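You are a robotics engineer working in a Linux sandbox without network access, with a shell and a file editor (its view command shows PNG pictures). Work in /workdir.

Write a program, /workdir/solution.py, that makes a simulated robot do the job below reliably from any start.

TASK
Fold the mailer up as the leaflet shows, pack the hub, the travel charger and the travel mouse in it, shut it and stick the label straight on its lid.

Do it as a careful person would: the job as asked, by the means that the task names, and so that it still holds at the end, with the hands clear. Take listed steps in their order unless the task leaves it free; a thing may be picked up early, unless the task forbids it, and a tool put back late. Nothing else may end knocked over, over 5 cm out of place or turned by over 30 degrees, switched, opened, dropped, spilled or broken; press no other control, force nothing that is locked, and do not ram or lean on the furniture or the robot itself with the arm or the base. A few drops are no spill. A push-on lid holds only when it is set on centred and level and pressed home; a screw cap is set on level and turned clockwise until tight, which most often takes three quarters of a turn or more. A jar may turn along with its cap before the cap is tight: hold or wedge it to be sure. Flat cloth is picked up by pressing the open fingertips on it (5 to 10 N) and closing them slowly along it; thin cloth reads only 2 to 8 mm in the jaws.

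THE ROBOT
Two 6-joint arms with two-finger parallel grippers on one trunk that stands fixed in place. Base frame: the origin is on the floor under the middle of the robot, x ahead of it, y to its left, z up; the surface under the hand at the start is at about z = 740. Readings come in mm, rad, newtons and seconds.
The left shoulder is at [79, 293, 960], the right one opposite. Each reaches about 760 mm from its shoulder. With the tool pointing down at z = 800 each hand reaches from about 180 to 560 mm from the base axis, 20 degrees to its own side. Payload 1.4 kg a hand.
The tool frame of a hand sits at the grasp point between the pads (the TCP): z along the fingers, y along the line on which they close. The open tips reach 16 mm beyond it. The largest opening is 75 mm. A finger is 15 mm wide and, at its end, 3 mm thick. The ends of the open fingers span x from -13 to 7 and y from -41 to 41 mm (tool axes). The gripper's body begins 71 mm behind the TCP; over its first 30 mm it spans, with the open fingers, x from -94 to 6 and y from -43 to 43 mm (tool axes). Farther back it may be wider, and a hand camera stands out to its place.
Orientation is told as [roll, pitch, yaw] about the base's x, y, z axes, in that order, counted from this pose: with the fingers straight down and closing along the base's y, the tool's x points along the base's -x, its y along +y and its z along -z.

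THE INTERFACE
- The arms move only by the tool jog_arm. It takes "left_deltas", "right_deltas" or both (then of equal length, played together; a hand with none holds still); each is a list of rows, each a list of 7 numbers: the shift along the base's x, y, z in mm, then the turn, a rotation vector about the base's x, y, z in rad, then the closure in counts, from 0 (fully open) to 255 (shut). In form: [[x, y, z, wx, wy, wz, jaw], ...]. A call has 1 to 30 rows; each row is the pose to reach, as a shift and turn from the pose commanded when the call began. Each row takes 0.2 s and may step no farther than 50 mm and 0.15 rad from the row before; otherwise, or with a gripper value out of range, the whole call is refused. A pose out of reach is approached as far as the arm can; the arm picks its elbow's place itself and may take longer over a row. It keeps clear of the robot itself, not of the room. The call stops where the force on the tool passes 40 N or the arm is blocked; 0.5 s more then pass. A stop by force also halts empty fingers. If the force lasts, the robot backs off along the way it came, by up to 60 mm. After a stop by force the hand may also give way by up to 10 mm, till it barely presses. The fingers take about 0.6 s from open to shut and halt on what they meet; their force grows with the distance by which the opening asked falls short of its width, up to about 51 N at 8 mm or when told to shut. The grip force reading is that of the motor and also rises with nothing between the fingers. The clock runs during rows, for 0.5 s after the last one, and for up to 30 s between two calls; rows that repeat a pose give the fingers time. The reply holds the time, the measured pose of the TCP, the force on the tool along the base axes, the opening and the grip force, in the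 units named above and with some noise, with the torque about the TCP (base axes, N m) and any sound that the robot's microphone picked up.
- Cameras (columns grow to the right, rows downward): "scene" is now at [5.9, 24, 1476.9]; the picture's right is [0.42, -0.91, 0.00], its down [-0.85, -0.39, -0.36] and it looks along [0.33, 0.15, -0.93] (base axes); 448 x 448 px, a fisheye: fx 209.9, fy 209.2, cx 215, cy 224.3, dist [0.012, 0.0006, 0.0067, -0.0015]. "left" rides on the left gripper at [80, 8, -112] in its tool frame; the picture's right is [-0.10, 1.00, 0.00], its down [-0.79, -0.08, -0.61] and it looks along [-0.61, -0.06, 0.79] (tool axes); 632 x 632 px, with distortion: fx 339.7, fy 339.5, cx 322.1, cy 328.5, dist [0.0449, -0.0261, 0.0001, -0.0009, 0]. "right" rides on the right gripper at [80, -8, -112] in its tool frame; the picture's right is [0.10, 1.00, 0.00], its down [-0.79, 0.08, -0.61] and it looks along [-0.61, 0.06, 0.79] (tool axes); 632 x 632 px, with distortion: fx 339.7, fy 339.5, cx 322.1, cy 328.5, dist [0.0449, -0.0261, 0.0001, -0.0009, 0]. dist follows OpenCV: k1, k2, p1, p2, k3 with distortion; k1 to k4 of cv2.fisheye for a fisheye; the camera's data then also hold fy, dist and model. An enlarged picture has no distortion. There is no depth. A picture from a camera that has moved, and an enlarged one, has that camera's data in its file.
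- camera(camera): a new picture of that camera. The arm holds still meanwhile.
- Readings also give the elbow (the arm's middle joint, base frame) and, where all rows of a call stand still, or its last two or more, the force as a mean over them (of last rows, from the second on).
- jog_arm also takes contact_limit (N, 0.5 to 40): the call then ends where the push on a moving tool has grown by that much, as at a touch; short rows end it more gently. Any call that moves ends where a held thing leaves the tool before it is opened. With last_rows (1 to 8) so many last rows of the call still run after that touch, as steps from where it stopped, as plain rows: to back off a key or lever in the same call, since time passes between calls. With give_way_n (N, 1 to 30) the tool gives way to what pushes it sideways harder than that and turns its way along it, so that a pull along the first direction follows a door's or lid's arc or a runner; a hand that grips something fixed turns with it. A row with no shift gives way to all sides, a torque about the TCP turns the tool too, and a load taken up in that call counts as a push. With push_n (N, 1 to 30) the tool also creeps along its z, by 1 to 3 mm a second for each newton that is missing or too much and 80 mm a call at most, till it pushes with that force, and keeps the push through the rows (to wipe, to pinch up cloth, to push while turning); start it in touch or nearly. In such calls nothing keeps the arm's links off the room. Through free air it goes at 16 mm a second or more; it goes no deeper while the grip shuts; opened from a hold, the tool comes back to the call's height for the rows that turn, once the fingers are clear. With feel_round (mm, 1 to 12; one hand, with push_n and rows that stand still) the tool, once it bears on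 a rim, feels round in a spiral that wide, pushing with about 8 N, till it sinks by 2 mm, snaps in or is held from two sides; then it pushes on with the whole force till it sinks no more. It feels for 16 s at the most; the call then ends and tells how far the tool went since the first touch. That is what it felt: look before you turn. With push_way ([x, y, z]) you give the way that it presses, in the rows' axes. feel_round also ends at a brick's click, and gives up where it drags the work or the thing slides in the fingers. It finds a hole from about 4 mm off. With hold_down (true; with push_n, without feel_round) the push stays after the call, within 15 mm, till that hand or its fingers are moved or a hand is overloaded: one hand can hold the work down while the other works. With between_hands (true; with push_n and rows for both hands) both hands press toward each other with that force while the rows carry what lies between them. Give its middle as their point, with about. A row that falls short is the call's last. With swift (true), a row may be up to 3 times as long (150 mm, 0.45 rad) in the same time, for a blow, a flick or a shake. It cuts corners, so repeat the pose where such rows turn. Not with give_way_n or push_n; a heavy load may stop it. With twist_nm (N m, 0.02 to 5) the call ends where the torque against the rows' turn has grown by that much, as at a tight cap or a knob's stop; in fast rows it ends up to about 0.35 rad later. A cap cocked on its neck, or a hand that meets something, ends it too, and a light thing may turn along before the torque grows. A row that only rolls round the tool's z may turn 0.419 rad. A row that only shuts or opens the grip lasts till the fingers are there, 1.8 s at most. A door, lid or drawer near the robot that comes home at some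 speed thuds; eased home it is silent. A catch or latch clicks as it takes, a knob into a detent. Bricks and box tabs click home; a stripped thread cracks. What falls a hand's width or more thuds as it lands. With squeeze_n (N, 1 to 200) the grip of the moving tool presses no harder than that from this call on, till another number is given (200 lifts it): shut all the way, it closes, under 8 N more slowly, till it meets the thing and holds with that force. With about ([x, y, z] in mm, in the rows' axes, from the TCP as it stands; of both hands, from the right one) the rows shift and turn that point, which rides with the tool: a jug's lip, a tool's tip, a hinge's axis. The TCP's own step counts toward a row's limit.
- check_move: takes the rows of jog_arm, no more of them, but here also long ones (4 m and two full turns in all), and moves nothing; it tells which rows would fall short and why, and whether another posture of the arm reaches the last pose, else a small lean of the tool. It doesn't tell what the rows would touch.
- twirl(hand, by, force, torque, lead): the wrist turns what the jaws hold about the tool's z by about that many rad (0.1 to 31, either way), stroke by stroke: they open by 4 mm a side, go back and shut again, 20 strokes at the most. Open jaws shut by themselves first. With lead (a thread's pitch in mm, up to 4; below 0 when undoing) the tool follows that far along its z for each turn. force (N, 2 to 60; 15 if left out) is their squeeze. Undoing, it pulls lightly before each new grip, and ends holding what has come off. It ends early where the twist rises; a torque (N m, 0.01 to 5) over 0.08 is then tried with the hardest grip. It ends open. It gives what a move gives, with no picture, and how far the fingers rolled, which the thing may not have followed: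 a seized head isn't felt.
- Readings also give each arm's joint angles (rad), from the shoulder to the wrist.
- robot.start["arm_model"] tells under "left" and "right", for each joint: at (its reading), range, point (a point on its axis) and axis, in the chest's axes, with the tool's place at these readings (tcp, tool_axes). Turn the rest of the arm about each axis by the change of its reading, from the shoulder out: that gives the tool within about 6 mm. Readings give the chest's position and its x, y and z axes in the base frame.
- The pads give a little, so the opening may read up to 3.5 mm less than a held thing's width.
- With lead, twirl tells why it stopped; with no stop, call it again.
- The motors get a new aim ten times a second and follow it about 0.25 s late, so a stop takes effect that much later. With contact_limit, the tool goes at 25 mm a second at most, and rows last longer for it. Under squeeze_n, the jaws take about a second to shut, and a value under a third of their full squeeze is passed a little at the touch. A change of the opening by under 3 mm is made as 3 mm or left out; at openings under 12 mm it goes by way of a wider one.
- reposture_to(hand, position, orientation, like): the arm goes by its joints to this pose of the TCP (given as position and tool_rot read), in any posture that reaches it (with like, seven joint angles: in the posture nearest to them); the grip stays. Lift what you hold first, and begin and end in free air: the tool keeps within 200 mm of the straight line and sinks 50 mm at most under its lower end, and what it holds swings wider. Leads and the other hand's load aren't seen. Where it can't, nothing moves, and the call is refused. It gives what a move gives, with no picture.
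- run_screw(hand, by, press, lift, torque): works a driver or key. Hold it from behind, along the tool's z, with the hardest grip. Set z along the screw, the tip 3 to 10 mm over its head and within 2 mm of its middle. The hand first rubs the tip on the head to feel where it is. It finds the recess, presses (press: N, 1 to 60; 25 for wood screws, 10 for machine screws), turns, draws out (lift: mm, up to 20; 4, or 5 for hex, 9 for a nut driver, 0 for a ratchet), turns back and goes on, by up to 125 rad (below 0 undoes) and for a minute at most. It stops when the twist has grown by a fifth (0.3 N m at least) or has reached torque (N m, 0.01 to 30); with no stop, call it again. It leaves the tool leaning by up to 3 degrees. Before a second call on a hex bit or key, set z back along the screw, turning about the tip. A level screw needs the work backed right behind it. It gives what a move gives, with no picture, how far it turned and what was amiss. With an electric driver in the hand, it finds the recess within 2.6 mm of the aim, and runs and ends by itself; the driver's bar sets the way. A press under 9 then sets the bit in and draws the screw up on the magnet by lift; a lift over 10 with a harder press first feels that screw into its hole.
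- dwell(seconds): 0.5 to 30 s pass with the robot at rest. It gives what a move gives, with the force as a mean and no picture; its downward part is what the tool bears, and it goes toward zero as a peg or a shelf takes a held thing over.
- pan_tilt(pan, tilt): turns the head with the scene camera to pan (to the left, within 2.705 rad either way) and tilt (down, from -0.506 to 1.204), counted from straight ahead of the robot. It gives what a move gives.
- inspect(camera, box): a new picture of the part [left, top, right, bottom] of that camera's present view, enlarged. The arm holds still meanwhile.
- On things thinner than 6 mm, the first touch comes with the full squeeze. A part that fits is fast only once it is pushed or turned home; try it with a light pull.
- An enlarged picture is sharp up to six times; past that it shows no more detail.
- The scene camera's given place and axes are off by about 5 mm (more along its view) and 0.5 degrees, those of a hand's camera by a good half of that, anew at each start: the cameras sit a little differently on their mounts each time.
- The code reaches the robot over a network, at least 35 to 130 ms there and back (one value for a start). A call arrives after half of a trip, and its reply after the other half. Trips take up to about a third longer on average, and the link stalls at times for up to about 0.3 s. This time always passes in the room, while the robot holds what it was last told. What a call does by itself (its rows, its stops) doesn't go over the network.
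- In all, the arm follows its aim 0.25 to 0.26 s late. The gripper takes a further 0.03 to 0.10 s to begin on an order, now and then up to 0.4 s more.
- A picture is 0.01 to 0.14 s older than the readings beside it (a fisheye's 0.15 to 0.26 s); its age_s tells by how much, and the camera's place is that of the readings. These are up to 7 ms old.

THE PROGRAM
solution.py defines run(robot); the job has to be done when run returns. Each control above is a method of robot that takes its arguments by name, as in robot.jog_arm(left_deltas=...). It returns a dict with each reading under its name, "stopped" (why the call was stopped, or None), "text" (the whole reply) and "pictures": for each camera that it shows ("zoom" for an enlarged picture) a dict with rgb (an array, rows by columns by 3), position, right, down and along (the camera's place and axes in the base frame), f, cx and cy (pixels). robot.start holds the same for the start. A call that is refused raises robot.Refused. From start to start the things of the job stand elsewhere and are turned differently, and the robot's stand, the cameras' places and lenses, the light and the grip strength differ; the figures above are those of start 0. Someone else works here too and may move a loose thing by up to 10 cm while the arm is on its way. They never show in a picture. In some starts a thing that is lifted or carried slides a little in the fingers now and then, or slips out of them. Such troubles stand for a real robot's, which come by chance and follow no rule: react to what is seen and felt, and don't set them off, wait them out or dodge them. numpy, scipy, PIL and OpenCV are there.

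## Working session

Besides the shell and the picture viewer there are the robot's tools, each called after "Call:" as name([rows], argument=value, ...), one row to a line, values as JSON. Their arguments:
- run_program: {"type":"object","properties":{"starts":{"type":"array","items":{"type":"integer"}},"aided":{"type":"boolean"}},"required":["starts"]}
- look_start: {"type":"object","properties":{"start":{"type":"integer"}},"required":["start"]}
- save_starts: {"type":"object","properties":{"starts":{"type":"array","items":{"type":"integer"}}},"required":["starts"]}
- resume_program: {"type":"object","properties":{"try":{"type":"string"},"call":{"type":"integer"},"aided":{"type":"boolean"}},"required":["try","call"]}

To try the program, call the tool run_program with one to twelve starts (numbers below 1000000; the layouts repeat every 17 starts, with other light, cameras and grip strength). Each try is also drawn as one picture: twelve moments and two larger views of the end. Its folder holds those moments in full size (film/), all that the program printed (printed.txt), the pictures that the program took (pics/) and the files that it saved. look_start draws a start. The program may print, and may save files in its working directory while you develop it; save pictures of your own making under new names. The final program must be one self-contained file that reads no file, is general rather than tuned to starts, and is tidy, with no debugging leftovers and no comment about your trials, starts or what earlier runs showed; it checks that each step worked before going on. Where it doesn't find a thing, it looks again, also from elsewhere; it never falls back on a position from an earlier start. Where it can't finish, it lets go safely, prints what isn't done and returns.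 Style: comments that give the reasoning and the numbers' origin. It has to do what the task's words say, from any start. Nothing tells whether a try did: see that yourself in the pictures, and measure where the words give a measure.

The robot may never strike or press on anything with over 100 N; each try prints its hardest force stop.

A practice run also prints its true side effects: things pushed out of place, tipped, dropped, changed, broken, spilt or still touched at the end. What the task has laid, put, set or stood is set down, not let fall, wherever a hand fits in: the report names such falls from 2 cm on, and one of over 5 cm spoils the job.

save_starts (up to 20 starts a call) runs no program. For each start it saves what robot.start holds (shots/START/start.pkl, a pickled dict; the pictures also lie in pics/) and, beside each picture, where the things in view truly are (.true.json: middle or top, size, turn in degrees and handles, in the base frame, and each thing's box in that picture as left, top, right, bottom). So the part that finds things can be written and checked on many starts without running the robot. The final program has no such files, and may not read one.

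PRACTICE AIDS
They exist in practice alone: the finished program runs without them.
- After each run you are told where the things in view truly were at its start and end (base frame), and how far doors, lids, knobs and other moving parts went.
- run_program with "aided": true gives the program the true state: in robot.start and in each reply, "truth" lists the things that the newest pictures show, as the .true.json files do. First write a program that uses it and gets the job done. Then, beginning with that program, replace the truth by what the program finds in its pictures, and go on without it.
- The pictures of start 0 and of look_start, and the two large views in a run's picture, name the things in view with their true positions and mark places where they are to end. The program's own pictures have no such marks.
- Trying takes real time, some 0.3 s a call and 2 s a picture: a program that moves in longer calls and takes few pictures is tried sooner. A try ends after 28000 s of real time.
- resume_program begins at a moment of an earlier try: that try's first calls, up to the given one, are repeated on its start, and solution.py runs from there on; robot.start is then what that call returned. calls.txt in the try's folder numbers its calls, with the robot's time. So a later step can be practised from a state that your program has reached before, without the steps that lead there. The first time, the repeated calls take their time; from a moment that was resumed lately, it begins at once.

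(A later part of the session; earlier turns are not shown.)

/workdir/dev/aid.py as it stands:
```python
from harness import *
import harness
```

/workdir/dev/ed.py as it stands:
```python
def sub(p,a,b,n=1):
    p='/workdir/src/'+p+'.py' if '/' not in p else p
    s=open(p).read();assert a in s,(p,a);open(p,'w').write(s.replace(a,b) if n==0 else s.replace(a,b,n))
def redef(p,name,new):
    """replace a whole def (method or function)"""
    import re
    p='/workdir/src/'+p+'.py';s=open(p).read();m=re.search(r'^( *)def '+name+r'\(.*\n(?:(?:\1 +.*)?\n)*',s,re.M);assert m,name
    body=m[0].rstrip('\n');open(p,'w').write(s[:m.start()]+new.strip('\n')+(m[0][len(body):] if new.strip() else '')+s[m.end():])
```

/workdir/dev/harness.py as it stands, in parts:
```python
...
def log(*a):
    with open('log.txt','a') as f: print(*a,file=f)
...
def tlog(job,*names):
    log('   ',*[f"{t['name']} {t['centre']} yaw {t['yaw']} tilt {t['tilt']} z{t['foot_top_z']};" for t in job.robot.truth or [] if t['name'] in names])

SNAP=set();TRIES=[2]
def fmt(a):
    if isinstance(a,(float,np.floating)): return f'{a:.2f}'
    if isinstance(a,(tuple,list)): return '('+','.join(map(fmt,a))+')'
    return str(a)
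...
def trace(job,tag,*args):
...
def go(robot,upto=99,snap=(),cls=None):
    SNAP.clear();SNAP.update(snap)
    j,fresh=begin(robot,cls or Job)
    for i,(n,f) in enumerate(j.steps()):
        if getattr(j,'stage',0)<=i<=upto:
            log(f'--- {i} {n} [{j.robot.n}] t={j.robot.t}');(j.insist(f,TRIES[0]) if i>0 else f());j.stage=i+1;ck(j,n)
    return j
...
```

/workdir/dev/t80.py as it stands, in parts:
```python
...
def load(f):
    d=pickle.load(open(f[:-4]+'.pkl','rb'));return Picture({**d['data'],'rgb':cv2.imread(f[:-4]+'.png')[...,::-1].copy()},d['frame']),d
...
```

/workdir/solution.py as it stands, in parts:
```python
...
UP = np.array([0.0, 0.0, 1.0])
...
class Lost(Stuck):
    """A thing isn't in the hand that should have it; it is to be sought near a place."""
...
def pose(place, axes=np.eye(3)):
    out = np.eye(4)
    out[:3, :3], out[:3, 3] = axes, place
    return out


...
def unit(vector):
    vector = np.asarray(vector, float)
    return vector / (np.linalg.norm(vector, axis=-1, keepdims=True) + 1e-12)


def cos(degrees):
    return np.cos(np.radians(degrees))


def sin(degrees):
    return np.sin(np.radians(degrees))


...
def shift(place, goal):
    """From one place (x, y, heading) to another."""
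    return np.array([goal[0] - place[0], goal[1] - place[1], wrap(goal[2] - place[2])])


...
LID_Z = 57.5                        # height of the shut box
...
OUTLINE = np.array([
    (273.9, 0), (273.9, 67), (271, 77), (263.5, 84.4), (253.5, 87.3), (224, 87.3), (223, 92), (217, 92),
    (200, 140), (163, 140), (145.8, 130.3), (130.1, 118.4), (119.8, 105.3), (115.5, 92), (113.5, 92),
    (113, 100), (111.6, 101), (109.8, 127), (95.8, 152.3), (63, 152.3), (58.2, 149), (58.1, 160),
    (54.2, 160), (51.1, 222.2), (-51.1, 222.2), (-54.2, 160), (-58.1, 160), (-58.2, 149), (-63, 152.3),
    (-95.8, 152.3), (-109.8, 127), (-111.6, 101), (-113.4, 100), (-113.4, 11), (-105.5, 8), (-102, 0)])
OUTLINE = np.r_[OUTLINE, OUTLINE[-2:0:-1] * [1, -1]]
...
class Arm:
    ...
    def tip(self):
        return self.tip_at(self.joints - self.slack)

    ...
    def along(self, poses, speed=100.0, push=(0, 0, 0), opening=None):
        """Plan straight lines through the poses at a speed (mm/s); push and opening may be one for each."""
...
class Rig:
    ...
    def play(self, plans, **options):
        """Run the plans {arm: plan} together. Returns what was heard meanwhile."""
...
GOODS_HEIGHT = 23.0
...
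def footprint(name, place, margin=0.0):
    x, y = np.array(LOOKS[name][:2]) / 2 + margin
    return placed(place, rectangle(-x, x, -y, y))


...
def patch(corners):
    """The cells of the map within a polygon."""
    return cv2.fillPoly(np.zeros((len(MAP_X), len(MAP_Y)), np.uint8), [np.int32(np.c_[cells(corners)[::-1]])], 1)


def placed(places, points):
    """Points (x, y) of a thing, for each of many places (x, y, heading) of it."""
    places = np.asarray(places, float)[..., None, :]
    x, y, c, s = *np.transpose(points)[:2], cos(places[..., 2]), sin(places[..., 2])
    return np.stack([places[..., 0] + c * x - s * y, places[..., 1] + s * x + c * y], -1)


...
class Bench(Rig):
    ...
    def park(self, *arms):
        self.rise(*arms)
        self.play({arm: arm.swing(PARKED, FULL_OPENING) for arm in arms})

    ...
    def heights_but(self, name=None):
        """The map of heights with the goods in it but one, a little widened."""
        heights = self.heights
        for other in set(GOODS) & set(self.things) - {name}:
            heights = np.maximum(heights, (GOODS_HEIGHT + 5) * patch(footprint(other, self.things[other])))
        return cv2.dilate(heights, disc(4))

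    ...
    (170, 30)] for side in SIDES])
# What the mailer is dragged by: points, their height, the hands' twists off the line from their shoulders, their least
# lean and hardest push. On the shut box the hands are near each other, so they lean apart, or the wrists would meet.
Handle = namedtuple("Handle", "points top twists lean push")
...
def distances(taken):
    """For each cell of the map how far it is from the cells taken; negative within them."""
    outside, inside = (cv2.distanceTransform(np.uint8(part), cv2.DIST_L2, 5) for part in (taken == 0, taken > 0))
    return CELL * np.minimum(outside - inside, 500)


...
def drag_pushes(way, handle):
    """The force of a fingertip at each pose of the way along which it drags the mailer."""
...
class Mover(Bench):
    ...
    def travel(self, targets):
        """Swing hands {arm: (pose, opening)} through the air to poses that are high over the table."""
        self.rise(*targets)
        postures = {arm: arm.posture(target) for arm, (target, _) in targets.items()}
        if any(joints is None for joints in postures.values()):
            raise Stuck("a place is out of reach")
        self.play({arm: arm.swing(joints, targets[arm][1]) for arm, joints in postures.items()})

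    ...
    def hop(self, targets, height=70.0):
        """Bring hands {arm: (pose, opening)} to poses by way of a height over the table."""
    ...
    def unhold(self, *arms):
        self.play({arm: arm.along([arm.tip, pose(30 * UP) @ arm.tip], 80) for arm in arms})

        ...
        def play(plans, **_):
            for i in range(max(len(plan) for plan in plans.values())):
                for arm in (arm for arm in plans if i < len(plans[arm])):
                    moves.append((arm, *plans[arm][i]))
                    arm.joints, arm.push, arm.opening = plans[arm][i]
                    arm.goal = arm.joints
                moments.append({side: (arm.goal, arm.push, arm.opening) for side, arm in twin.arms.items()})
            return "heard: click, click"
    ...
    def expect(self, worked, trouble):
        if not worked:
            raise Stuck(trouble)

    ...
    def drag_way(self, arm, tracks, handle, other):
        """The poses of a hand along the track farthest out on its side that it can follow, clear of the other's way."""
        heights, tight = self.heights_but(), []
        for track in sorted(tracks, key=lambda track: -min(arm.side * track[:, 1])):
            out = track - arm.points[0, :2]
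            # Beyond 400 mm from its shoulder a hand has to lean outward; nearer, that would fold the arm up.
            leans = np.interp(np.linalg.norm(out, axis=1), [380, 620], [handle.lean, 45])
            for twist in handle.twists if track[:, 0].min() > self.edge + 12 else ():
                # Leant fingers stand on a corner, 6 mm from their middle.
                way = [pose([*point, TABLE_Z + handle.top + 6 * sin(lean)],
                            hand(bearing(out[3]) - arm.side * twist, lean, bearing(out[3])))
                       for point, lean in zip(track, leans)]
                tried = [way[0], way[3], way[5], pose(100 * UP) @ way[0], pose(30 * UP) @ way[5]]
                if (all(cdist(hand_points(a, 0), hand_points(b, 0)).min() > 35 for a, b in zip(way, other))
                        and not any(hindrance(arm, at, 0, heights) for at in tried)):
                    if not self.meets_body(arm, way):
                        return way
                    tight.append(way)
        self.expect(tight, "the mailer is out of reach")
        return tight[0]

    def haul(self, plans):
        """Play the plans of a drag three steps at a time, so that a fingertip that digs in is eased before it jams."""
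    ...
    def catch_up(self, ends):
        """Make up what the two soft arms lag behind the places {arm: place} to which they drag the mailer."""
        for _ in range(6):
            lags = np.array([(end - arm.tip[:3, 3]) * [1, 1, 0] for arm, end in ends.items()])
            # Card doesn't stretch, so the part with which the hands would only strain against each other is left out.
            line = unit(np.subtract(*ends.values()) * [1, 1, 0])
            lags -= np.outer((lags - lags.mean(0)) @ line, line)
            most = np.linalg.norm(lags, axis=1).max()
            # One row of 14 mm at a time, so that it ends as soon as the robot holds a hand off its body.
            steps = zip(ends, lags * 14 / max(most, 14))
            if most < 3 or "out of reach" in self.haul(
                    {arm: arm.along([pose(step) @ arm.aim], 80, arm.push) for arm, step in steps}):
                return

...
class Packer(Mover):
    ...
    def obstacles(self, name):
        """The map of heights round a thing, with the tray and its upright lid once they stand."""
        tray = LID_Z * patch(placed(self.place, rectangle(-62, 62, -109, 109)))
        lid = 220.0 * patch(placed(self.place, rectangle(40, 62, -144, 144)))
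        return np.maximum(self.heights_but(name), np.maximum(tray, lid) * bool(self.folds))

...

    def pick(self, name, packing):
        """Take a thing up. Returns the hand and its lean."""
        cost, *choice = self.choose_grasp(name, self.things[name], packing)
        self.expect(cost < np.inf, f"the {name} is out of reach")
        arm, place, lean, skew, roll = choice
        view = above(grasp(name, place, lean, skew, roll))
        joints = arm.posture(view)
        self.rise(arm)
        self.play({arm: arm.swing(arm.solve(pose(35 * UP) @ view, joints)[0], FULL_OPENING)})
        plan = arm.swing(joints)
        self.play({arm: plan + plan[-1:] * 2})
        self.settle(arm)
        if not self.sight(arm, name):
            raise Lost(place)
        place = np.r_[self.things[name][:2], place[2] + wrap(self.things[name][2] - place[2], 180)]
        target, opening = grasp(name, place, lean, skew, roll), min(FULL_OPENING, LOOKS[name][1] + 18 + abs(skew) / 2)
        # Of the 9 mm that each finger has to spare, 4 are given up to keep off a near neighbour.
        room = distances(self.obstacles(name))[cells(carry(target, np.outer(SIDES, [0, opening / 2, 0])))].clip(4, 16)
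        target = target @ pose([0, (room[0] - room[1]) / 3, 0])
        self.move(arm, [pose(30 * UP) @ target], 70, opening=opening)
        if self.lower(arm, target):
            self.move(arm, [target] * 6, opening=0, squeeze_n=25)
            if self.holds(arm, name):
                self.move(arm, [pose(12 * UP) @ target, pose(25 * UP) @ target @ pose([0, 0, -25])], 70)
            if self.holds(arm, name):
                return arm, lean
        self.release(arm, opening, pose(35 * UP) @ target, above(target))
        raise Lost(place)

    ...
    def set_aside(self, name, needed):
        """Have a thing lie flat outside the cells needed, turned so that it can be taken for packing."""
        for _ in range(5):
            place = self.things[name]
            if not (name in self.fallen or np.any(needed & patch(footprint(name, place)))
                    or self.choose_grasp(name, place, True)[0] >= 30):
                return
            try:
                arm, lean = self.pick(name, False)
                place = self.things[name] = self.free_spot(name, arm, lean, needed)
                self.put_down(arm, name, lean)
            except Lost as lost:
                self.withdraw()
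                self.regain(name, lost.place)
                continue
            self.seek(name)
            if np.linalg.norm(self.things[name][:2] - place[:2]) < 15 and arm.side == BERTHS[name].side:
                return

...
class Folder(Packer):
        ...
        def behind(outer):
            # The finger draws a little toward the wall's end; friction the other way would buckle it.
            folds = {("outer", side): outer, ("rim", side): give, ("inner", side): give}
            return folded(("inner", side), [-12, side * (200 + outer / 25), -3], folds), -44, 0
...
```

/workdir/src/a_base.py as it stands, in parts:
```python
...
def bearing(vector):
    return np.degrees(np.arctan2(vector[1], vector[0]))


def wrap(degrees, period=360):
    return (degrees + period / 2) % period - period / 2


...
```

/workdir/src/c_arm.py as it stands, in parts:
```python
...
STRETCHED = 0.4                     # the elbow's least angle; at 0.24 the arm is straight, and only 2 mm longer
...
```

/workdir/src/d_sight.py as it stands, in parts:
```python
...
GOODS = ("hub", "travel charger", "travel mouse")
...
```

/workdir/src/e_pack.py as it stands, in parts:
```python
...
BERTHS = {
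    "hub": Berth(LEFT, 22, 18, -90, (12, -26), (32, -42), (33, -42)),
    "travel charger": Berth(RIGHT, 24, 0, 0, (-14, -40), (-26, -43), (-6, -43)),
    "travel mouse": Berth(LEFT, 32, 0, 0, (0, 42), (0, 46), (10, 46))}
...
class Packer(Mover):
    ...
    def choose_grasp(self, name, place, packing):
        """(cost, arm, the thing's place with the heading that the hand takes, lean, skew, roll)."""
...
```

View /workdir/dev/ends141.png

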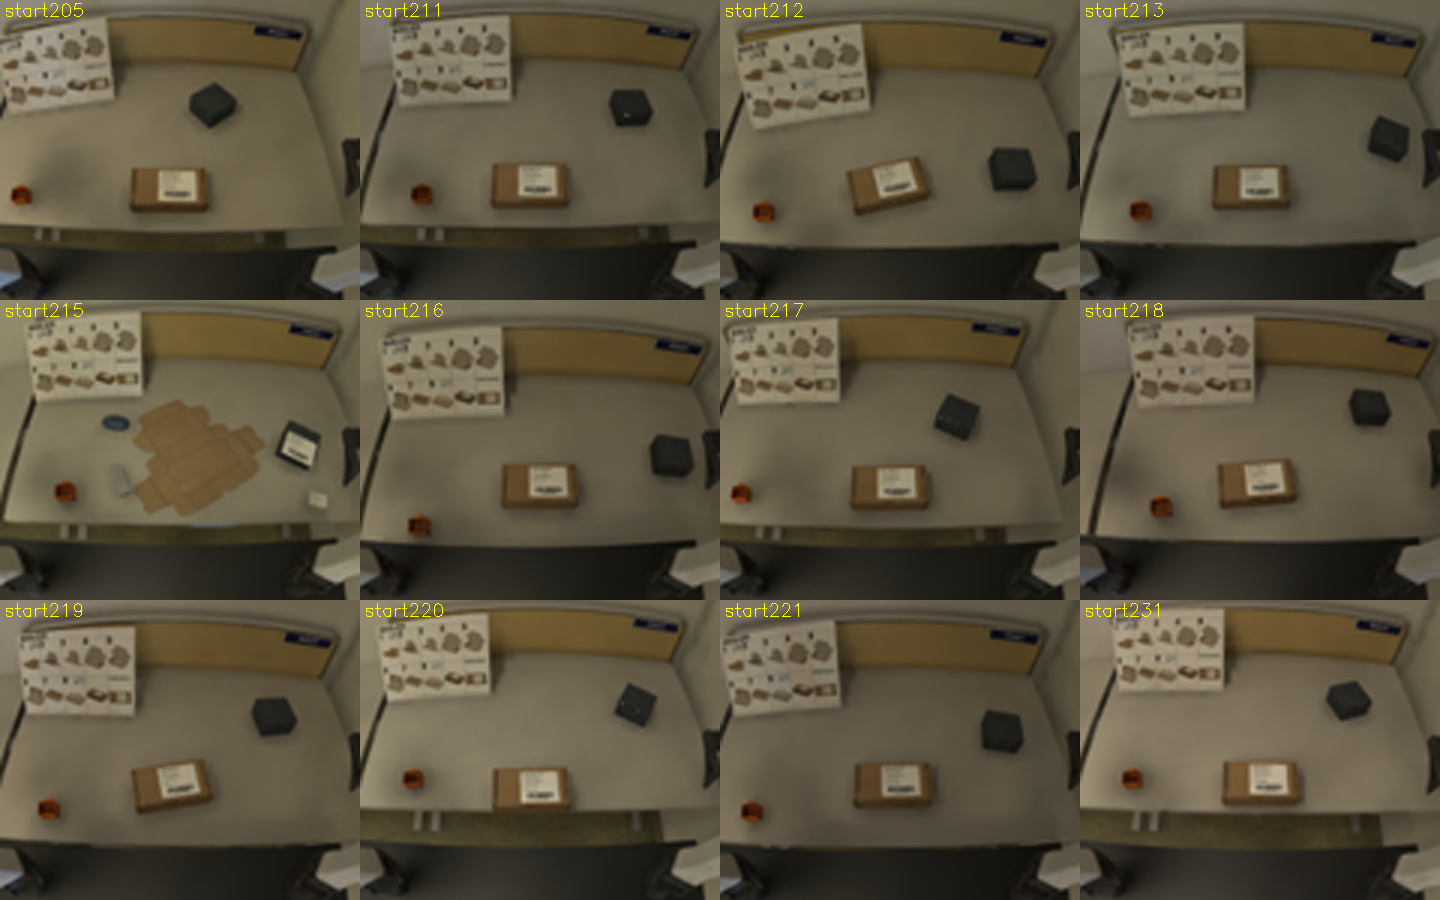

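View /workdir/dev/trays141.png

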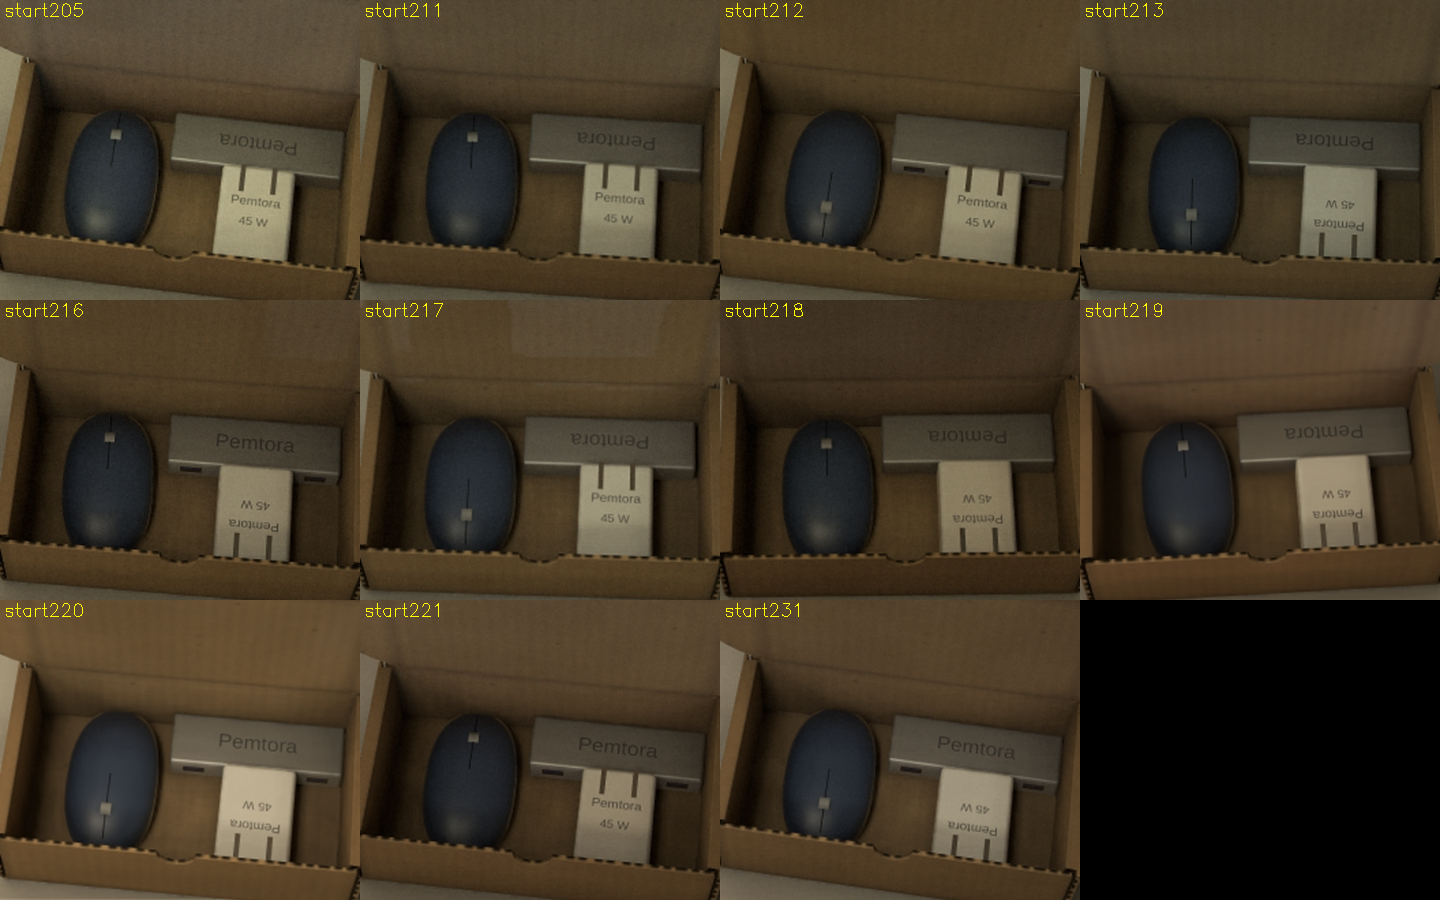

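```bash
cd /workdir && cat > dev/layouts.py <<'EOF'
import sys;sys.path.insert(0,'/workdir/dev')
from harness import *
def layouts():
    out={}
    for f in sorted(glob.glob('/workdir/ck/*.pkl'),key=os.path.getmtime,reverse=True):
        b=os.path.basename(f).split('_');st=int(b[1][5:]);n=int(b[2])
        if st%17 in out or n>100: continue
        try: job,_=pickle.load(open(f,'rb'))
        except Exception as e: continue
        if getattr(job,'stage',0)==1:
            for a in job.arms.values(): a.give=.35;a.low[2]=STRETCHED
            job.__dict__.setdefault('filled_without',{});job.__dict__.setdefault('fallen',set())
            out[st%17]=(os.path.basename(f),job)
        if len(out)==17: break
    return dict(sorted(out.items()))
if __name__=='__main__':
    for k,(f,j) in layouts().items():
        print(k,f,'edge %.0f'%j.edge)
        for n in GOODS+('label',):
            p=j.things[n];d=[p[:2]-a.points[0,:2] for a in j.arms.values()]
            print('    ',n,p,'reach L %.0f R %.0f'%tuple(np.linalg.norm(d,axis=1)),'rel %.0f %.0f'%tuple(wrap(p[2]-bearing(x),180) for x in d), '' if n=='label' else fmt([x if not isinstance(x,Arm) else x.name for x in j.choose_grasp(n,p,False)]))
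EOF
python dev/layouts.py; grep -h "seek" runs/1[0-9][0-9]_*/log.txt | wc -l
```

```text
0 117_start136_56_t86.8.pkl edge 200
     hub [415.  399.4 -15. ] reach L 369 R 784 rel -31 -78 (0.00,left,[415.  399.4 -15. ],20,0,0)
     travel charger [ 305.1 -188.4  -23.1] reach L 546 R 269 rel 40 -48 (4.00,right,[ 305.1 -188.4  -23.1],0,0,0)
     travel mouse [596.8 317.9 -31.9] reach L 537 R 818 rel -34 -81 (0.00,left,[596.8 317.9 -31.9],20,0,0)
     label [ 529.9 -358.5  -15.1] reach L 809 R 473 rel 39 -8 
1 140_start205_56_t92.6.pkl edge 246
     hub [554.1 257.1  73.9] reach L 496 R 745 rel 79 25 (0.00,left,[554.1 257.1  73.9],20,0,0)
     travel charger [ 340.4 -251.    64.6] reach L 618 R 285 rel -52 55 (0.00,right,[ 340.4 -251.    64.6],20,0,0)
     travel mouse [470.9 420.4 -29.6] reach L 428 R 829 rel -46 -90 (0.00,left,[470.9 420.4 -29.6],20,0,0)
     label [ 651.5 -179.4   37.5] reach L 761 R 604 rel 77 26 
2 131_start172_56_t91.3.pkl edge 196
     hub [342.6 223.  -81.4] reach L 293 R 594 rel -66 37 (0.00,left,[342.6 223.  -81.4],20,0,0)
     travel charger [ 317.9 -292.6  -61.5] reach L 646 R 258 rel 5 -63 (0.00,right,[ 317.9 -292.6  -61.5],20,0,0)
     travel mouse [526.9 252.  -41.5] reach L 470 R 723 rel -36 89 (0.00,left,[526.9 252.  -41.5],20,0,0)
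     label [ 483.9 -439.    19.4] reach L 852 R 446 rel 80 38 
3 117_start139_56_t88.7.pkl edge 200
     hub [329.5 280.4  -7.1] reach L 270 R 640 rel -3 -72 (0.00,left,[329.5 280.4  -7.1],20,0,0)
     travel charger [ 288.1 -387.    23.9] reach L 724 R 244 rel -84 45 (11.50,right,[ 288.1 -387.   203.9],0,15,0)
     travel mouse [522.4 182.1  -4.4] reach L 477 R 668 rel 10 -51 (0.00,left,[522.4 182.1  -4.4],20,0,0)
     label [ 393.5 -405.5  -21.9] reach L 780 R 350 rel 43 -4 
4 117_start140_56_t89.4.pkl edge 252
     hub [429.5 313.1 -78.1] reach L 370 R 716 rel -80 43 (0.00,left,[429.5 313.1 -78.1],20,0,0)
     travel charger [ 377.1 -387.4  -81.4] reach L 757 R 329 rel -16 -66 (0.00,right,[ 377.1 -387.4  -81.4],20,0,0)
     travel mouse [523.4 336.8  27.9] reach L 465 R 788 rel 23 -26 (0.00,left,[523.4 336.8  27.9],20,0,0)
     label [ 494.9 -257.1  -28.5] reach L 707 R 437 rel 24 -34 
5 131_start107_56_t84.8.pkl edge 190
     hub [415.  397.9  -8.4] reach L 368 R 783 rel -24 -71 (0.00,left,[415.  397.9  -8.4],20,0,0)
     travel charger [ 306.1 -321.1  -74.5] reach L 668 R 247 rel -6 -70 (0.00,right,[ 306.1 -321.1  -74.5],20,0,0)
     travel mouse [493.  285.9 -10.2] reach L 433 R 728 rel -8 -64 (0.00,left,[493.  285.9 -10.2],20,0,0)
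     label [ 503.4 -238.    -6.5] reach L 697 R 447 rel 44 -14 
6 110_start125_56_t81.3.pkl edge 248
     hub [562.5 131.4 -79.5] reach L 530 R 662 rel -61 60 (0.00,left,[562.5 131.4 -79.5],20,0,0)
     travel charger [ 384.6 -551.    50.9] reach L 911 R 410 rel -60 89 (0.00,right,[ 384.6 -551.    50.9],20,0,0)
     travel mouse [326.5 112.   23.4] reach L 326 R 491 rel 59 -34 (0.00,left,[326.5 112.   23.4],20,0,0)
     label [ 637.5 -387.4  -28. ] reach L 898 R 584 rel 22 -19 
7 117_start143_58_t89.3.pkl edge 245
     hub [512.4 308.   17.6] reach L 452 R 758 rel 17 -36 (0.00,left,[512.4 308.   17.6],20,0,0)
     travel charger [ 301.9 -414.1  -53. ] reach L 754 R 267 rel 18 -28 (0.00,right,[ 301.9 -414.1  -53. ],20,0,0)
     travel mouse [512.5 185.4  19.2] reach L 467 R 664 rel 33 -28 (0.00,left,[512.5 185.4  19.2],20,0,0)
     label [ 624.1 -370.6    3.3] reach L 876 R 568 rel 53 10 
8 131_start144_56_t90.0.pkl edge 197
     hub [393.5 332.  -67.4] reach L 335 R 715 rel -73 50 (0.00,left,[393.5 332.  -67.4],20,0,0)
     travel charger [ 295.6 -449.5   63.5] reach L 786 R 279 rel -44 -84 (4.00,right,[ 295.6 -449.5  243.5],0,0,0)
     travel mouse [457.  462.5   9.7] reach L 429 R 860 rel -13 -53 (0.00,left,[457.  462.5   9.7],20,0,0)
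     label [ 384.9 -401.5    9.5] reach L 773 R 340 rel 75 27 
9 129_start128_56_t84.2.pkl edge 201
     hub [469.6 408.1  67.5] reach L 423 R 818 rel 53 8 (0.00,left,[469.6 408.1  67.5],20,0,0)
     travel charger [ 335.1 -503.4   68.2] reach L 849 R 342 rel -41 -75 (0.00,right,[ 335.1 -503.4   68.2],20,0,0)
     travel mouse [316.5 125.5  -4. ] reach L 310 R 497 rel 30 -63 (4.00,left,[316.5 125.5  -4. ],0,0,0)
     label [ 506.1 -460.6  -31.4] reach L 882 R 474 rel 28 -12 
10 138_start129_58_t92.0.pkl edge 299
     hub [593.  295.8 -76.8] reach L 533 R 799 rel -76 55 (4.00,left,[593.  295.8 -76.8],40,0,0)
     travel charger [ 447.6 -347.6    8.4] reach L 755 R 390 rel 68 15 (0.00,right,[ 447.6 -347.6    8.4],20,0,0)
     travel mouse [400.  267.4  14.4] reach L 341 R 662 rel 20 -45 (0.00,left,[400.  267.4  14.4],20,0,0)
     label [ 676.4 -358.1   18. ] reach L 902 R 619 rel 65 23 
11 127_start164_56_t85.2.pkl edge 251
     hub [387.6 144.5  22.9] reach L 363 R 552 rel 48 -31 (0.00,left,[387.6 144.5  22.9],20,0,0)
     travel charger [ 311.5 -456.    74.5] reach L 797 R 296 rel -34 -74 (0.00,right,[ 311.5 -456.   254.5],20,0,0)
     travel mouse [545.4 193.   72.6] reach L 497 R 692 rel 85 27 (0.00,left,[545.4 193.   72.6],20,0,0)
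     label [ 459.4 -401.4  -28.1] reach L 807 R 412 rel 32 -14 
12 131_start165_56_t86.6.pkl edge 154
     hub [382.  291.8 -59.2] reach L 322 R 674 rel -58 59 (0.00,left,[382.  291.8 -59.2],20,0,0)
     travel charger [ 253.5 -351.6  -31.6] reach L 680 R 200 rel 42 -17 (4.00,right,[ 253.5 -351.6  -31.6],0,0,0)
     travel mouse [290.5  66.9  86.6] reach L 328 R 433 rel -48 29 (0.00,left,[290.5  66.9 266.6],20,0,0)
     label [ 434.5 -456.4  -11.4] reach L 844 R 406 rel 52 11 
13 127_start166_74_t97.1.pkl edge 237
     hub [626.5 295.6  80.1] reach L 567 R 822 rel 81 34 (10.00,left,[626.5 295.6  80.1],20,0,-10)
     travel charger [ 420.4 -237.4   25.4] reach L 647 R 366 rel 82 16 (0.00,right,[ 420.4 -237.4   25.4],20,0,0)
     travel mouse [471.1 320.4  19.9] reach L 412 R 744 rel 17 -37 (0.00,left,[471.1 320.4  19.9],20,0,0)
     label [ 573.1 -221.4  -34.4] reach L 732 R 519 rel 11 -43 
14 127_start167_56_t99.5.pkl edge 206
     hub [530.1 222.1  57.9] reach L 477 R 703 rel 67 10 (0.00,left,[530.1 222.1  57.9],20,0,0)
     travel charger [ 471.6 -382.9    9.4] reach L 797 R 420 rel 68 21 (0.00,right,[ 471.6 -382.9    9.4],20,0,0)
     travel mouse [532.9  73.9  48.6] reach L 524 R 603 rel 74 10 (4.00,left,[532.9  73.9  48.6],40,0,0)
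     label [ 633.9 -418.5   -5.6] reach L 920 R 586 rel 46 6 
15 131_start134_56_t94.7.pkl edge 196
     hub [523.4 287.6 -26.6] reach L 463 R 748 rel -25 -78 (0.00,left,[523.4 287.6 -26.6],20,0,0)
     travel charger [ 479.4 -408.4  -80. ] reach L 823 R 433 rel -21 -66 (0.00,right,[ 479.4 -408.4  -80. ],20,0,0)
     travel mouse [321.5 217.5  66.7] reach L 274 R 580 rel 84 3 (0.00,left,[321.5 217.5  66.7],20,0,0)
     label [ 592.6 -352.     4.1] reach L 842 R 535 rel 55 10 
16 110_start135_56_t85.2.pkl edge 299
     hub [542.1 294.6 -74.6] reach L 482 R 765 rel -74 54 (0.00,left,[542.1 294.6 -74.6],20,0,0)
     travel charger [ 450.1 -392.    39.4] reach L 794 R 401 rel -80 53 (0.00,right,[ 450.1 -392.    39.4],20,0,0)
     travel mouse [387.6 230.1 -89.4] reach L 335 R 623 rel -77 32 (0.00,left,[387.6 230.1 -89.4],20,0,0)
     label [ 644.  -366.1  -31.4] reach L 886 R 588 rel 17 -25 
644
```

```bash
cd /workdir && cat > dev/reachmap.py <<'EOF'
from layouts import *
j=layouts()[11][1]
j.heights=j.heights*0
for n in GOODS:
    j.things={n:np.zeros(3)}
    a=j.arms[BERTHS[n].side]
    print(n,a.points[0])
    for d in (170,190,210,230,250,270,290,470,490,510,530,550,570,590,610,630,650,670):
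        row=[]
        for rel in range(-90,90,15):
            p=np.r_[a.points[0,:2]+[d,0],rel];c=j.choose_grasp(n,p,False)
            row.append('  .' if c[0]==np.inf else '%3.0f'%c[0])
        print(d,*row,flush=True)
EOF
cd dev && time python reachmap.py
```

```text
hub [ 59.9 300.  919.3]
170   0  10  14  14   4   4   4   4   4   4   4   0
190   0   0   4   4   4   4   4   4   4   4   4   0
210   0   0   0   4   4   4   4   4   4   4   0   0
230   0   0   0   4   4   4   4   4   4   0   0   0
250   0   0   0   0   0   4   4   4   0   0   0   0
270   0   0   0   0   0   0   0   0   0   0   0   0
290   0   0   0   0   0   0   0   0   0   0   0   0
470   0   0   0   0   0   0   0   0   0   0   0   0
490   0   0   0   0   0   0   0   0   0   0   0   0
510  10   0   0   0   0   0   0   0   0   0   0   0
530  10  10   0   0   0   0   0   0   0   0   0  10
550  10  10   4   4   0   0   0   0   0   4   4  10
570  20  14   4   4   4   4   4   4   4   4   4  14
590  24  22  14   4   4   4   4   4   4   4  14  22
610  32  22  14  14   4   4   4   4   4  14  14  22
630   .  32  22  14  14   4   4   4  14  14  22  32
650   .   .  32  24  24  14  24  14  24  24  32   .
670   .   .   .   .   .   .   .   .   .   .   .   .
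travel charger [  59.9 -300.   919.3]
170   0   4  12  14  22   .   .   .  22  14  12   4
190   0   0   8  14  14  22   .   .  22  12   4   0
210   0   0   4   4  12  14  22  22  12   4   0   0
230   0   0   0   4   4   4   4   4   4   0   0   0
250   0   0   0   0   4   4   4   4   0   0   0   0
270   0   0   0   0   0   0   0   0   0   0   0   0
290   0   0   0   0   0   0   0   0   0   0   0   0
470   0   0   0   0   0   0   0   0   0   0   0   0
490   0   0   0   0   0   0   0   0   0   0   0   0
510   0   0   0   0   0   0   0   0   0   0   0   0
530   8   0   0   0   0   0   0   0   0   0   0   0
550  10   4   0   0   0   0   0   0   0   0   0   4
570  10  10   4   0   0   0   0   0   0   0   4  10
590  18  10   4   4   4   4   4   4   4   4   4  10
610   .  22  12   4   4   4   4   4   4   4  12  22
630   .  22  12   4   4   4   4   4   4   4  12  22
650   .   .  22  12   4   4   4   4   4  12  22   .
670   .   .   .  22  12   4   4  12  14  22   .   .
travel mouse [ 59.9 300.  919.3]
170   0   8   .  12   4   4   4   4   4   4   4   4
190   0   0   4   4   4   4   4   4   4   4   4   0
210   0   0   0   4   4   4   4   4   4   4   0   0
230   0   0   0   4   4   4   4   4   4   0   0   0
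250   0   0   0   0   0   4   4   4   0   0   0   0
270   0   0   0   0   0   0   0   0   0   0   0   0
290   0   0   0   0   0   0   0   0   0   0   0   0
470   0   0   0   0   0   0   0   0   0   0   0   0
490   0   0   0   0   0   0   0   0   0   0   0   0
510   8   0   0   0   0   0   0   0   0   0   0   0
530   .   8   0   0   0   0   0   0   0   0   0   8
550   .  12   4   4   0   0   0   0   0   4   4  12
570   .  12   4   4   4   4   4   4   4   4   4  12
590   .   .  12   4   4   4   4   4   4   4  12   .
610   .   .   .  12   4   4   4   4   4  12   .   .
630   .   .   .   .  12   4   4   4  12   .   .   .
650   .   .   .   .   .   .   .   .   .   .   .   .
670   .   .   .   .   .   .   .   .   .   .   .   .
real	4m51.194s
user	4m47.999s
sys	0m0.078s
```

```bash
cd /workdir && python - <<'EOF'
import glob,re,numpy as np
seen=set()
for f in sorted(glob.glob('runs/*/log.txt')):
    last={};put=False
    for l in open(f):
        m=re.search(r'seek (hub|travel charger|travel mouse|label) \([\d.]+,\[([^\]]*)\]',l)
        if m:
            p=np.array(m[2].split(),float)
            if m[1] in last and np.linalg.norm((p-last[m[1]])[:2])>15:
                k=(f.split('_')[1].split('/')[0],m[1])
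                if k not in seen:
                    seen.add(k);print(f,m[1],last[m[1]],'->',p,'moved %.0f'%np.linalg.norm((p-last[m[1]])[:2]))
            last[m[1]]=p
        if 'gripped' in l: last={k:v for k,v in last.items() if k!=cur}
        m=re.search(r'sight (hub|travel charger|travel mouse|label)',l)
        if m: cur=m[1]
EOF
```

```text
runs/081_start1/log.txt travel charger [ 348.4 -251.6   64.2] -> [ 294.1 -312.4   64.2] moved 82
runs/081_start7/log.txt travel mouse [522.4 189.1  20.2] -> [581.5 154.1  17.7] moved 69
runs/086_start10/log.txt travel mouse [414.9 289.5  29.8] -> [403.8 321.5  24.8] moved 34
runs/086_start3/log.txt travel mouse [526.5 178.5  -4.4] -> [526.1 245.3  -7.8] moved 67
runs/086_start9/log.txt travel mouse [315.4 125.6  -3.9] -> [278.4  51.9  -4.1] moved 82
runs/090_start55/log.txt label [ 494.1 -263.6  -28.8] -> [ 519.9 -278.9  -54.1] moved 30
runs/102_start103/log.txt travel charger [ 368.4 -283.    17.6] -> [ 306.6 -237.5   17.4] moved 77
runs/102_start110/log.txt travel charger [ 297.9 -445.5   63.4] -> [ 302.9 -538.6   66.2] moved 93
runs/102_start110/log.txt label [ 387.1 -397.5    9.6] -> [465.5 546.8  88.8] moved 948
runs/105_start108/log.txt travel charger [ 381.4 -548.    51. ] -> [ 430.9 -575.6   51.6] moved 57
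runs/105_start110/log.txt travel mouse [455.4 466.1  13.2] -> [488.1 411.6  12.4] moved 64
runs/107_start107/log.txt travel mouse [491.5 287.5 -10. ] -> [543.  369.4 -11.2] moved 97
runs/110_start127/log.txt travel mouse [453.4 468.   15.4] -> [367.9 476.8  12. ] moved 86
runs/118_start143/log.txt hub [365.1 169.9 -68.4] -> [341.5 156.9 -63. ] moved 27
runs/127_start167/log.txt travel mouse [569.5 334.5  11.1] -> [591.6 419.3  13.8] moved 88
```

```bash
cd /workdir && grep -n "drag_way\|self.drag(\|catch_up\|Handle\|SHUT_BOX" src/*.py && sed -n 19,140p src/d_sight.py
```

```text
src/e_move.py:12:Handle = namedtuple("Handle", "points top twists lean push")
src/e_move.py:13:FLAT_BLANK = Handle(DRAG_POINTS, CARD, (30, 65), 0, 13)
src/e_move.py:14:BENT_BLANK = Handle(DRAG_POINTS[:16], CARD, (30, 65), 0, 13)
src/e_move.py:15:SHUT_BOX = Handle(np.array([(0, 80), (0, -80)]), LID_Z, (-35,), 15, 10)
src/e_move.py:251:    def drag_way(self, arm, tracks, handle, other):
src/e_move.py:284:    def catch_up(self, ends):
src/e_move.py:305:            ways[arm] = way = self.drag_way(arm, tracks.swapaxes(0, 1), handle, way)
src/e_move.py:315:            self.catch_up({arm: way[-1][:3, 3] + slips[arm] for arm, way in ways.items()})
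src/e_move.py:326:            self.drag(places.pop(0) if places else goal, BENT_BLANK if self.folds else FLAT_BLANK)
src/h_label.py:155:            self.drag(place, SHUT_BOX)
HAND_LENIENCE = 1.6                 # a hand shades what its camera sees, so colours vary this much more


def looks(name):
    """How a thing looks lying flat, and then on each of its narrow faces."""
    return [LOOKS[name]] + [(length, width, 2, height - 2, *LOOKS[name][4:]) for length, width, height in ON_EDGE[name]]


def footprint(name, place, margin=0.0):
    x, y = np.array(LOOKS[name][:2]) / 2 + margin
    return placed(place, rectangle(-x, x, -y, y))


def colours(picture, blur=0.8):
    logs = picture.logs(blur)
    return np.dstack([logs[..., 1], tints(logs)])


def disc(radius):
    return cv2.getStructuringElement(cv2.MORPH_ELLIPSE, (2 * int(radius / CELL) + 1,) * 2)


def cells(points):
    """The indices of the table's map for points."""
    at = ((np.asarray(points)[..., :2] - [MAP_X[0], MAP_Y[0]]) / CELL).round().astype(int)
    return tuple(np.moveaxis(at.clip(0, [len(MAP_X) - 1, len(MAP_Y) - 1]), -1, 0))


def patch(corners):
    """The cells of the map within a polygon."""
    return cv2.fillPoly(np.zeros((len(MAP_X), len(MAP_Y)), np.uint8), [np.int32(np.c_[cells(corners)[::-1]])], 1)


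def placed(places, points):
    """Points (x, y) of a thing, for each of many places (x, y, heading) of it."""
    places = np.asarray(places, float)[..., None, :]
    x, y, c, s = *np.transpose(points)[:2], cos(places[..., 2]), sin(places[..., 2])
    return np.stack([places[..., 0] + c * x - s * y, places[..., 1] + s * x + c * y], -1)


def likeness(picture, image, look, spread, places, probe):
    """From 0 to 1 for each place: has it the thing's colour, with a step within probe mm of all four sides?"""
    length, width, low, high, power, colour = look

    def at(points, z):
        flat = placed(places, points)
        return np.nan_to_num(picture.sample(image, np.dstack([flat, TABLE_Z + z + 0 * flat[..., 0]])), nan=9)
    t = np.linspace(-0.8, 0.8, 8)
    bulge = (1 - abs(t) ** power) ** (1 / power)
    rim = np.r_[np.c_[bulge, t], np.c_[-bulge, t], np.c_[t, bulge], np.c_[t, -bulge]] * [length / 2, width / 2]
    out = np.repeat([(1, 0), (-1, 0), (0, 1), (0, -1)], 8, 0)
    facing = np.sum((picture.frame[:2, 3] - placed(places, rim)) * placed(places * [0, 0, 1], out), -1) > 0
    outmost, sides = np.where(facing, low, high), 0
    for z, share in ((outmost, 0.6), (high, 0.4)):
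        step = (at(rim + probe * out, z) - at(rim - probe * out, z)).clip(-1, 1)
        step /= np.linalg.norm(step, axis=-1, keepdims=True) + (0.3 if low > 50 else 0.12)
        # Along a true side the steps are alike, so they are averaged with their signs.
        sides += share * np.linalg.norm(step.reshape(-1, 8, 4, 3).mean(2), axis=-1)
    inside = at(np.r_[0.35 * rim[::4], 0.75 * rim[1::3]], high)
    off = np.sum(((inside - colour) / spread) ** 2, -1)
    near, far = at(rim + 10 * out, outmost), at(rim + 16 * out, outmost)
    # Behind the label lies the black top of its feeder; round the goods the ground is plain.
    setting = far[:, :8, 0] < -0.5 if low > 50 else np.linalg.norm(near - far, axis=-1) < 0.2
    return sides.prod(1) ** 0.125 * np.exp(-off ** 2).mean(1) * setting.mean(1)


def find_thing(picture, ground, look, spots, lenience=1.0):
    """The best likeness of a thing at or near the spots (x, y) in a picture, and its place."""
    image = (colours(picture) - ground).astype(np.float32)
    spread = lenience * ([0.3, 0.15, 0.07] + np.abs(look[5]) / 4)
    # Only spots of its colour are tried, and only those with an edge in every direction.
    rough = cv2.morphologyEx(image[..., 0], cv2.MORPH_GRADIENT, np.ones((5, 5)))
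    tops = np.c_[spots, np.full(len(spots), TABLE_Z + look[3])][:, None]
    tops = tops[np.all(abs(picture.sample(cv2.blur(image, (9, 9)), tops)[:, 0] - look[5]) < spread, -1)]
    rays = np.arange(12, look[0] * 0.75, 2)[:, None] * [[[cos(a), sin(a), 0]] for a in range(0, 360, 60)]
    edged = picture.sample(rough, tops[:, None] + rays).max(-1) > 0.05
    spots = tops[edged.sum(1) >= 5, 0, :2]
    best = (0.0, None)
    if not len(spots):
        return best
    places = np.array([np.c_[spots, np.full(len(spots), heading)] for heading in range(-90, 90, 9)])
    scores = np.concatenate([likeness(picture, image, look, spread, row, 4.0) for row in places])
    around = np.mgrid[-2:3, -2:3, -2:3].reshape(3, -1).T
    for place in places.reshape(-1, 3)[np.argsort(-scores)[:4]]:
        for step, probe in ((2.5, 2.5), (1.0, 1.5), (0.4, 1.2)):
            scores = likeness(picture, image, look, spread, place + step * around, probe)
            place = place + step * around[scores.argmax()]
        if scores.max() > best[0]:
            best = (scores.max(), place)
    return best


def map_table(pictures, blank):
    """The colour of the table, and the cells in which it is bare all the way to the blank."""
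    points = grid(MAP_X, MAP_Y, TABLE_Z)
    layers = np.full(points.shape[:2] + (4,), np.nan, np.float32)
    for picture in pictures:
        image = colours(picture, 1.5)
        rough = cv2.morphologyEx(image[..., 0], cv2.MORPH_GRADIENT, np.ones((5, 5)))
        seen = picture.sample(np.dstack([image, rough]), points)
        layers = np.where(np.isnan(seen[..., :1]), layers, seen)
    ring = cv2.dilate(blank, disc(40)) > cv2.dilate(blank, disc(12))
    ground = np.nanmedian(layers[ring, :3], 0)
    plain = (layers[..., 3] < 0.09) & np.all(abs(layers[..., :3] - ground) < [0.6, 0.14, 0.07], -1)
    _, parts = cv2.connectedComponents(cv2.morphologyEx(np.uint8(plain), cv2.MORPH_OPEN, disc(8)), connectivity=4)
    bare = np.isin(parts, parts[ring]) & (parts > 0)
    return ground, bare.astype(np.uint8)


def find_edge(picture):
    """The x of the table's front edge from a hand's camera over it: the floor beyond is darker."""
    xs, y = np.arange(130, picture.frame[0, 3] + 10), picture.frame[1, 3]
    blue = picture.sample(picture.logs(), grid(xs, np.arange(y - 200, y + 200, 2.0), TABLE_Z))[..., 2]
    rise = np.nan_to_num(blue[2:] - blue[:-2]).clip(-0.4, 0.4).mean(1)
    return xs[rise.argmax() + 1] if rise.max() > 0.06 else None


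# ---------------------------------------------------------------- the mailer as it is folded

def arm_balls(arm):
    """Balls (middle, radius) that cover an arm with its hand."""
    joints, tip = arm.chain(arm.joints)[1], arm.tip
```

```bash
cd /workdir && cat > /tmp/e1.py <<'EOF'
import sys;sys.path.insert(0,'/workdir/dev')
from ed import *
sub('e_move','''    def drag_way(self, arm, tracks, handle, other):
        """The poses of a hand along the track farthest out on its side that it can follow, clear of the other's way."""
        heights, tight = self.heights_but(), []
''','''    def drag_way(self, arm, tracks, handle, other, heights):
        """The poses of a hand along the track farthest out on its side that it can follow, clear of the other's way."""
        tight = []
''')
sub('e_move','''        self.expect(tight, "the mailer is out of reach")''','''        self.expect(tight, f"what is to be dragged is out of the {arm.name} hand's reach")''')
sub('e_move','''        """Make up what the two soft arms lag behind the places {arm: place} to which they drag the mailer."""
        for _ in range(6):
            lags = np.array([(end - arm.tip[:3, 3]) * [1, 1, 0] for arm, end in ends.items()])
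            # Card doesn't stretch, so the part with which the hands would only strain against each other is left out.
            line = unit(np.subtract(*ends.values()) * [1, 1, 0])
''','''        """Make up what the soft arms lag behind the places {arm: place} at which their drag is to end."""
        places = list(ends.values())
        line = unit((places[0] - places[-1]) * [1, 1, 0])
        for _ in range(6):
            lags = np.array([(end - arm.tip[:3, 3]) * [1, 1, 0] for arm, end in ends.items()])
            # Card doesn't stretch, so the part with which two hands would only strain against each other is left out.
''')
redef('e_move','drag','''
    def tow(self, arms, start, goal, handle, heights):
        """Drag something from one place to another under fingertips, which press on points of a handle."""
        tracks = placed(np.linspace(start, start + shift(start, goal), 6), handle.points)
        # A fingertip creeps over card by 2 mm and a seventh of its way, so it starts that much behind.
        tracks += (tracks - tracks.mean(0)) * (0.14 + 2 / (np.linalg.norm(tracks[5] - tracks[0], axis=1)[:, None] + 1))
        ways, way = {}, []
        for arm in arms:
            ways[arm] = way = self.drag_way(arm, tracks.swapaxes(0, 1), handle, way, heights)
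        self.travel({arm: (pose(100 * UP) @ way[0], 0) for arm, way in ways.items()})
        self.hop({arm: (pose(25 * UP) @ way[0], 0) for arm, way in ways.items()})
        pushes = {arm: drag_pushes(way, handle) for arm, way in ways.items()}
        self.play({arm: arm.along(way[:1] * 2, 50, [(0, 0, 0), pushes[arm][0]]) for arm, way in ways.items()})
        trace(self, "pressed", *ways)
        # The push is right only at the height where the finger was stopped.
        slips = {arm: arm.tip[:3, 3] - way[0][:3, 3] for arm, way in ways.items()}
        ways = {arm: pose(slips[arm] * UP) @ way for arm, way in ways.items()}
        with suppress(Stuck):           # a drag that ends early is seen by the caller's look
            self.haul({arm: arm.along(way[1:], 80, pushes[arm][1:]) for arm, way in ways.items()})
            self.catch_up({arm: way[-1][:3, 3] + slips[arm] for arm, way in ways.items()})
        trace(self, "towed", *ways)
        self.unhold(*ways)

    def drag(self, goal, handle):
        """Drag the mailer to a place with both hands."""
        self.tow(self.arms.values(), self.place, goal, handle, self.heights_but())
        self.place = np.array(goal, float)
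        self.park(*self.arms.values())
''')
sub('e_move','''# What the mailer is dragged by: points,''','''# What a thing is dragged by: points,''')
sub('e_move','''SHUT_BOX = Handle(np.array([(0, 80), (0, -80)]), LID_Z, (-35,), 15, 10)
''','''SHUT_BOX = Handle(np.array([(0, 80), (0, -80)]), LID_Z, (-35,), 15, 10)
GOODS_TOP = Handle(np.zeros((1, 2)), GOODS_HEIGHT - 3, (0, 30, -30, 65, -65), 0, 10)
''')
sub('e_pack','''    def pick(self, name, packing):
        """Take a thing up. Returns the hand and its lean."""
        cost, *choice = self.choose_grasp(name, self.things[name], packing)
        self.expect(cost < np.inf, f"the {name} is out of reach")
''','''    def coax(self, name):
        """Drag a thing 70 mm toward the middle of an arm's range, where there is most room. Returns where to."""
        arm, place, heights = self.arms[BERTHS[name].side], self.things[name], self.obstacles(name)
        room = distances(heights + patch(placed(self.place, OUTLINE)) * (not self.folds))
        out = place[:2] - arm.points[0, :2]
        ways = bearing(out) + 180 * (np.linalg.norm(out) > 380) + np.array([0, 20, -20, 40, -40])
        goal = max((place + [70 * cos(way), 70 * sin(way), 0] for way in ways),
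                   key=lambda goal: min(12, *room[patch(footprint(name, goal)) > 0]))
        self.tow([arm], place, goal, GOODS_TOP, heights)
        return goal

    def pick(self, name, packing):
        """Take a thing up. Returns the hand and its lean."""
        cost, *choice = self.choose_grasp(name, self.things[name], packing)
        if cost == np.inf:              # a fingertip may lean any way, so it gets 12 cm farther than jaws across a thing
            raise Lost(self.coax(name))
''')
sub('e_pack','''turned so that it can be taken for packing."""
        for _ in range(5):''','''turned so that it can be taken for packing."""
        for _ in range(7):''')
EOF
python /tmp/e1.py && grep -n '"pressed"\|"towed"' src/*.py; cat > dev/stub_coax.py <<'EOF'
import sys;sys.path.insert(0,'/workdir/dev')
from aid import *
class J(Job):
    def coax(s,name):
        SNAP.update({'pressed','towed'});log('COAX',name,s.things[name]);tlog(s,name)
        try: g=super().coax(name);log('  goal',g);return g
        finally: SNAP.difference_update({'pressed','towed'});tlog(s,name)
TRIES[0]=2
@safe
def run(robot): go(robot,upto=1,cls=J)
EOF
cp dev/stub_coax.py solution.py
```

```text
src/e_move.py:312:        trace(self, "pressed", *ways)
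src/e_move.py:319:        trace(self, "towed", *ways)
src/f_fold.py:369:        trace(self, "pressed", arm)
```

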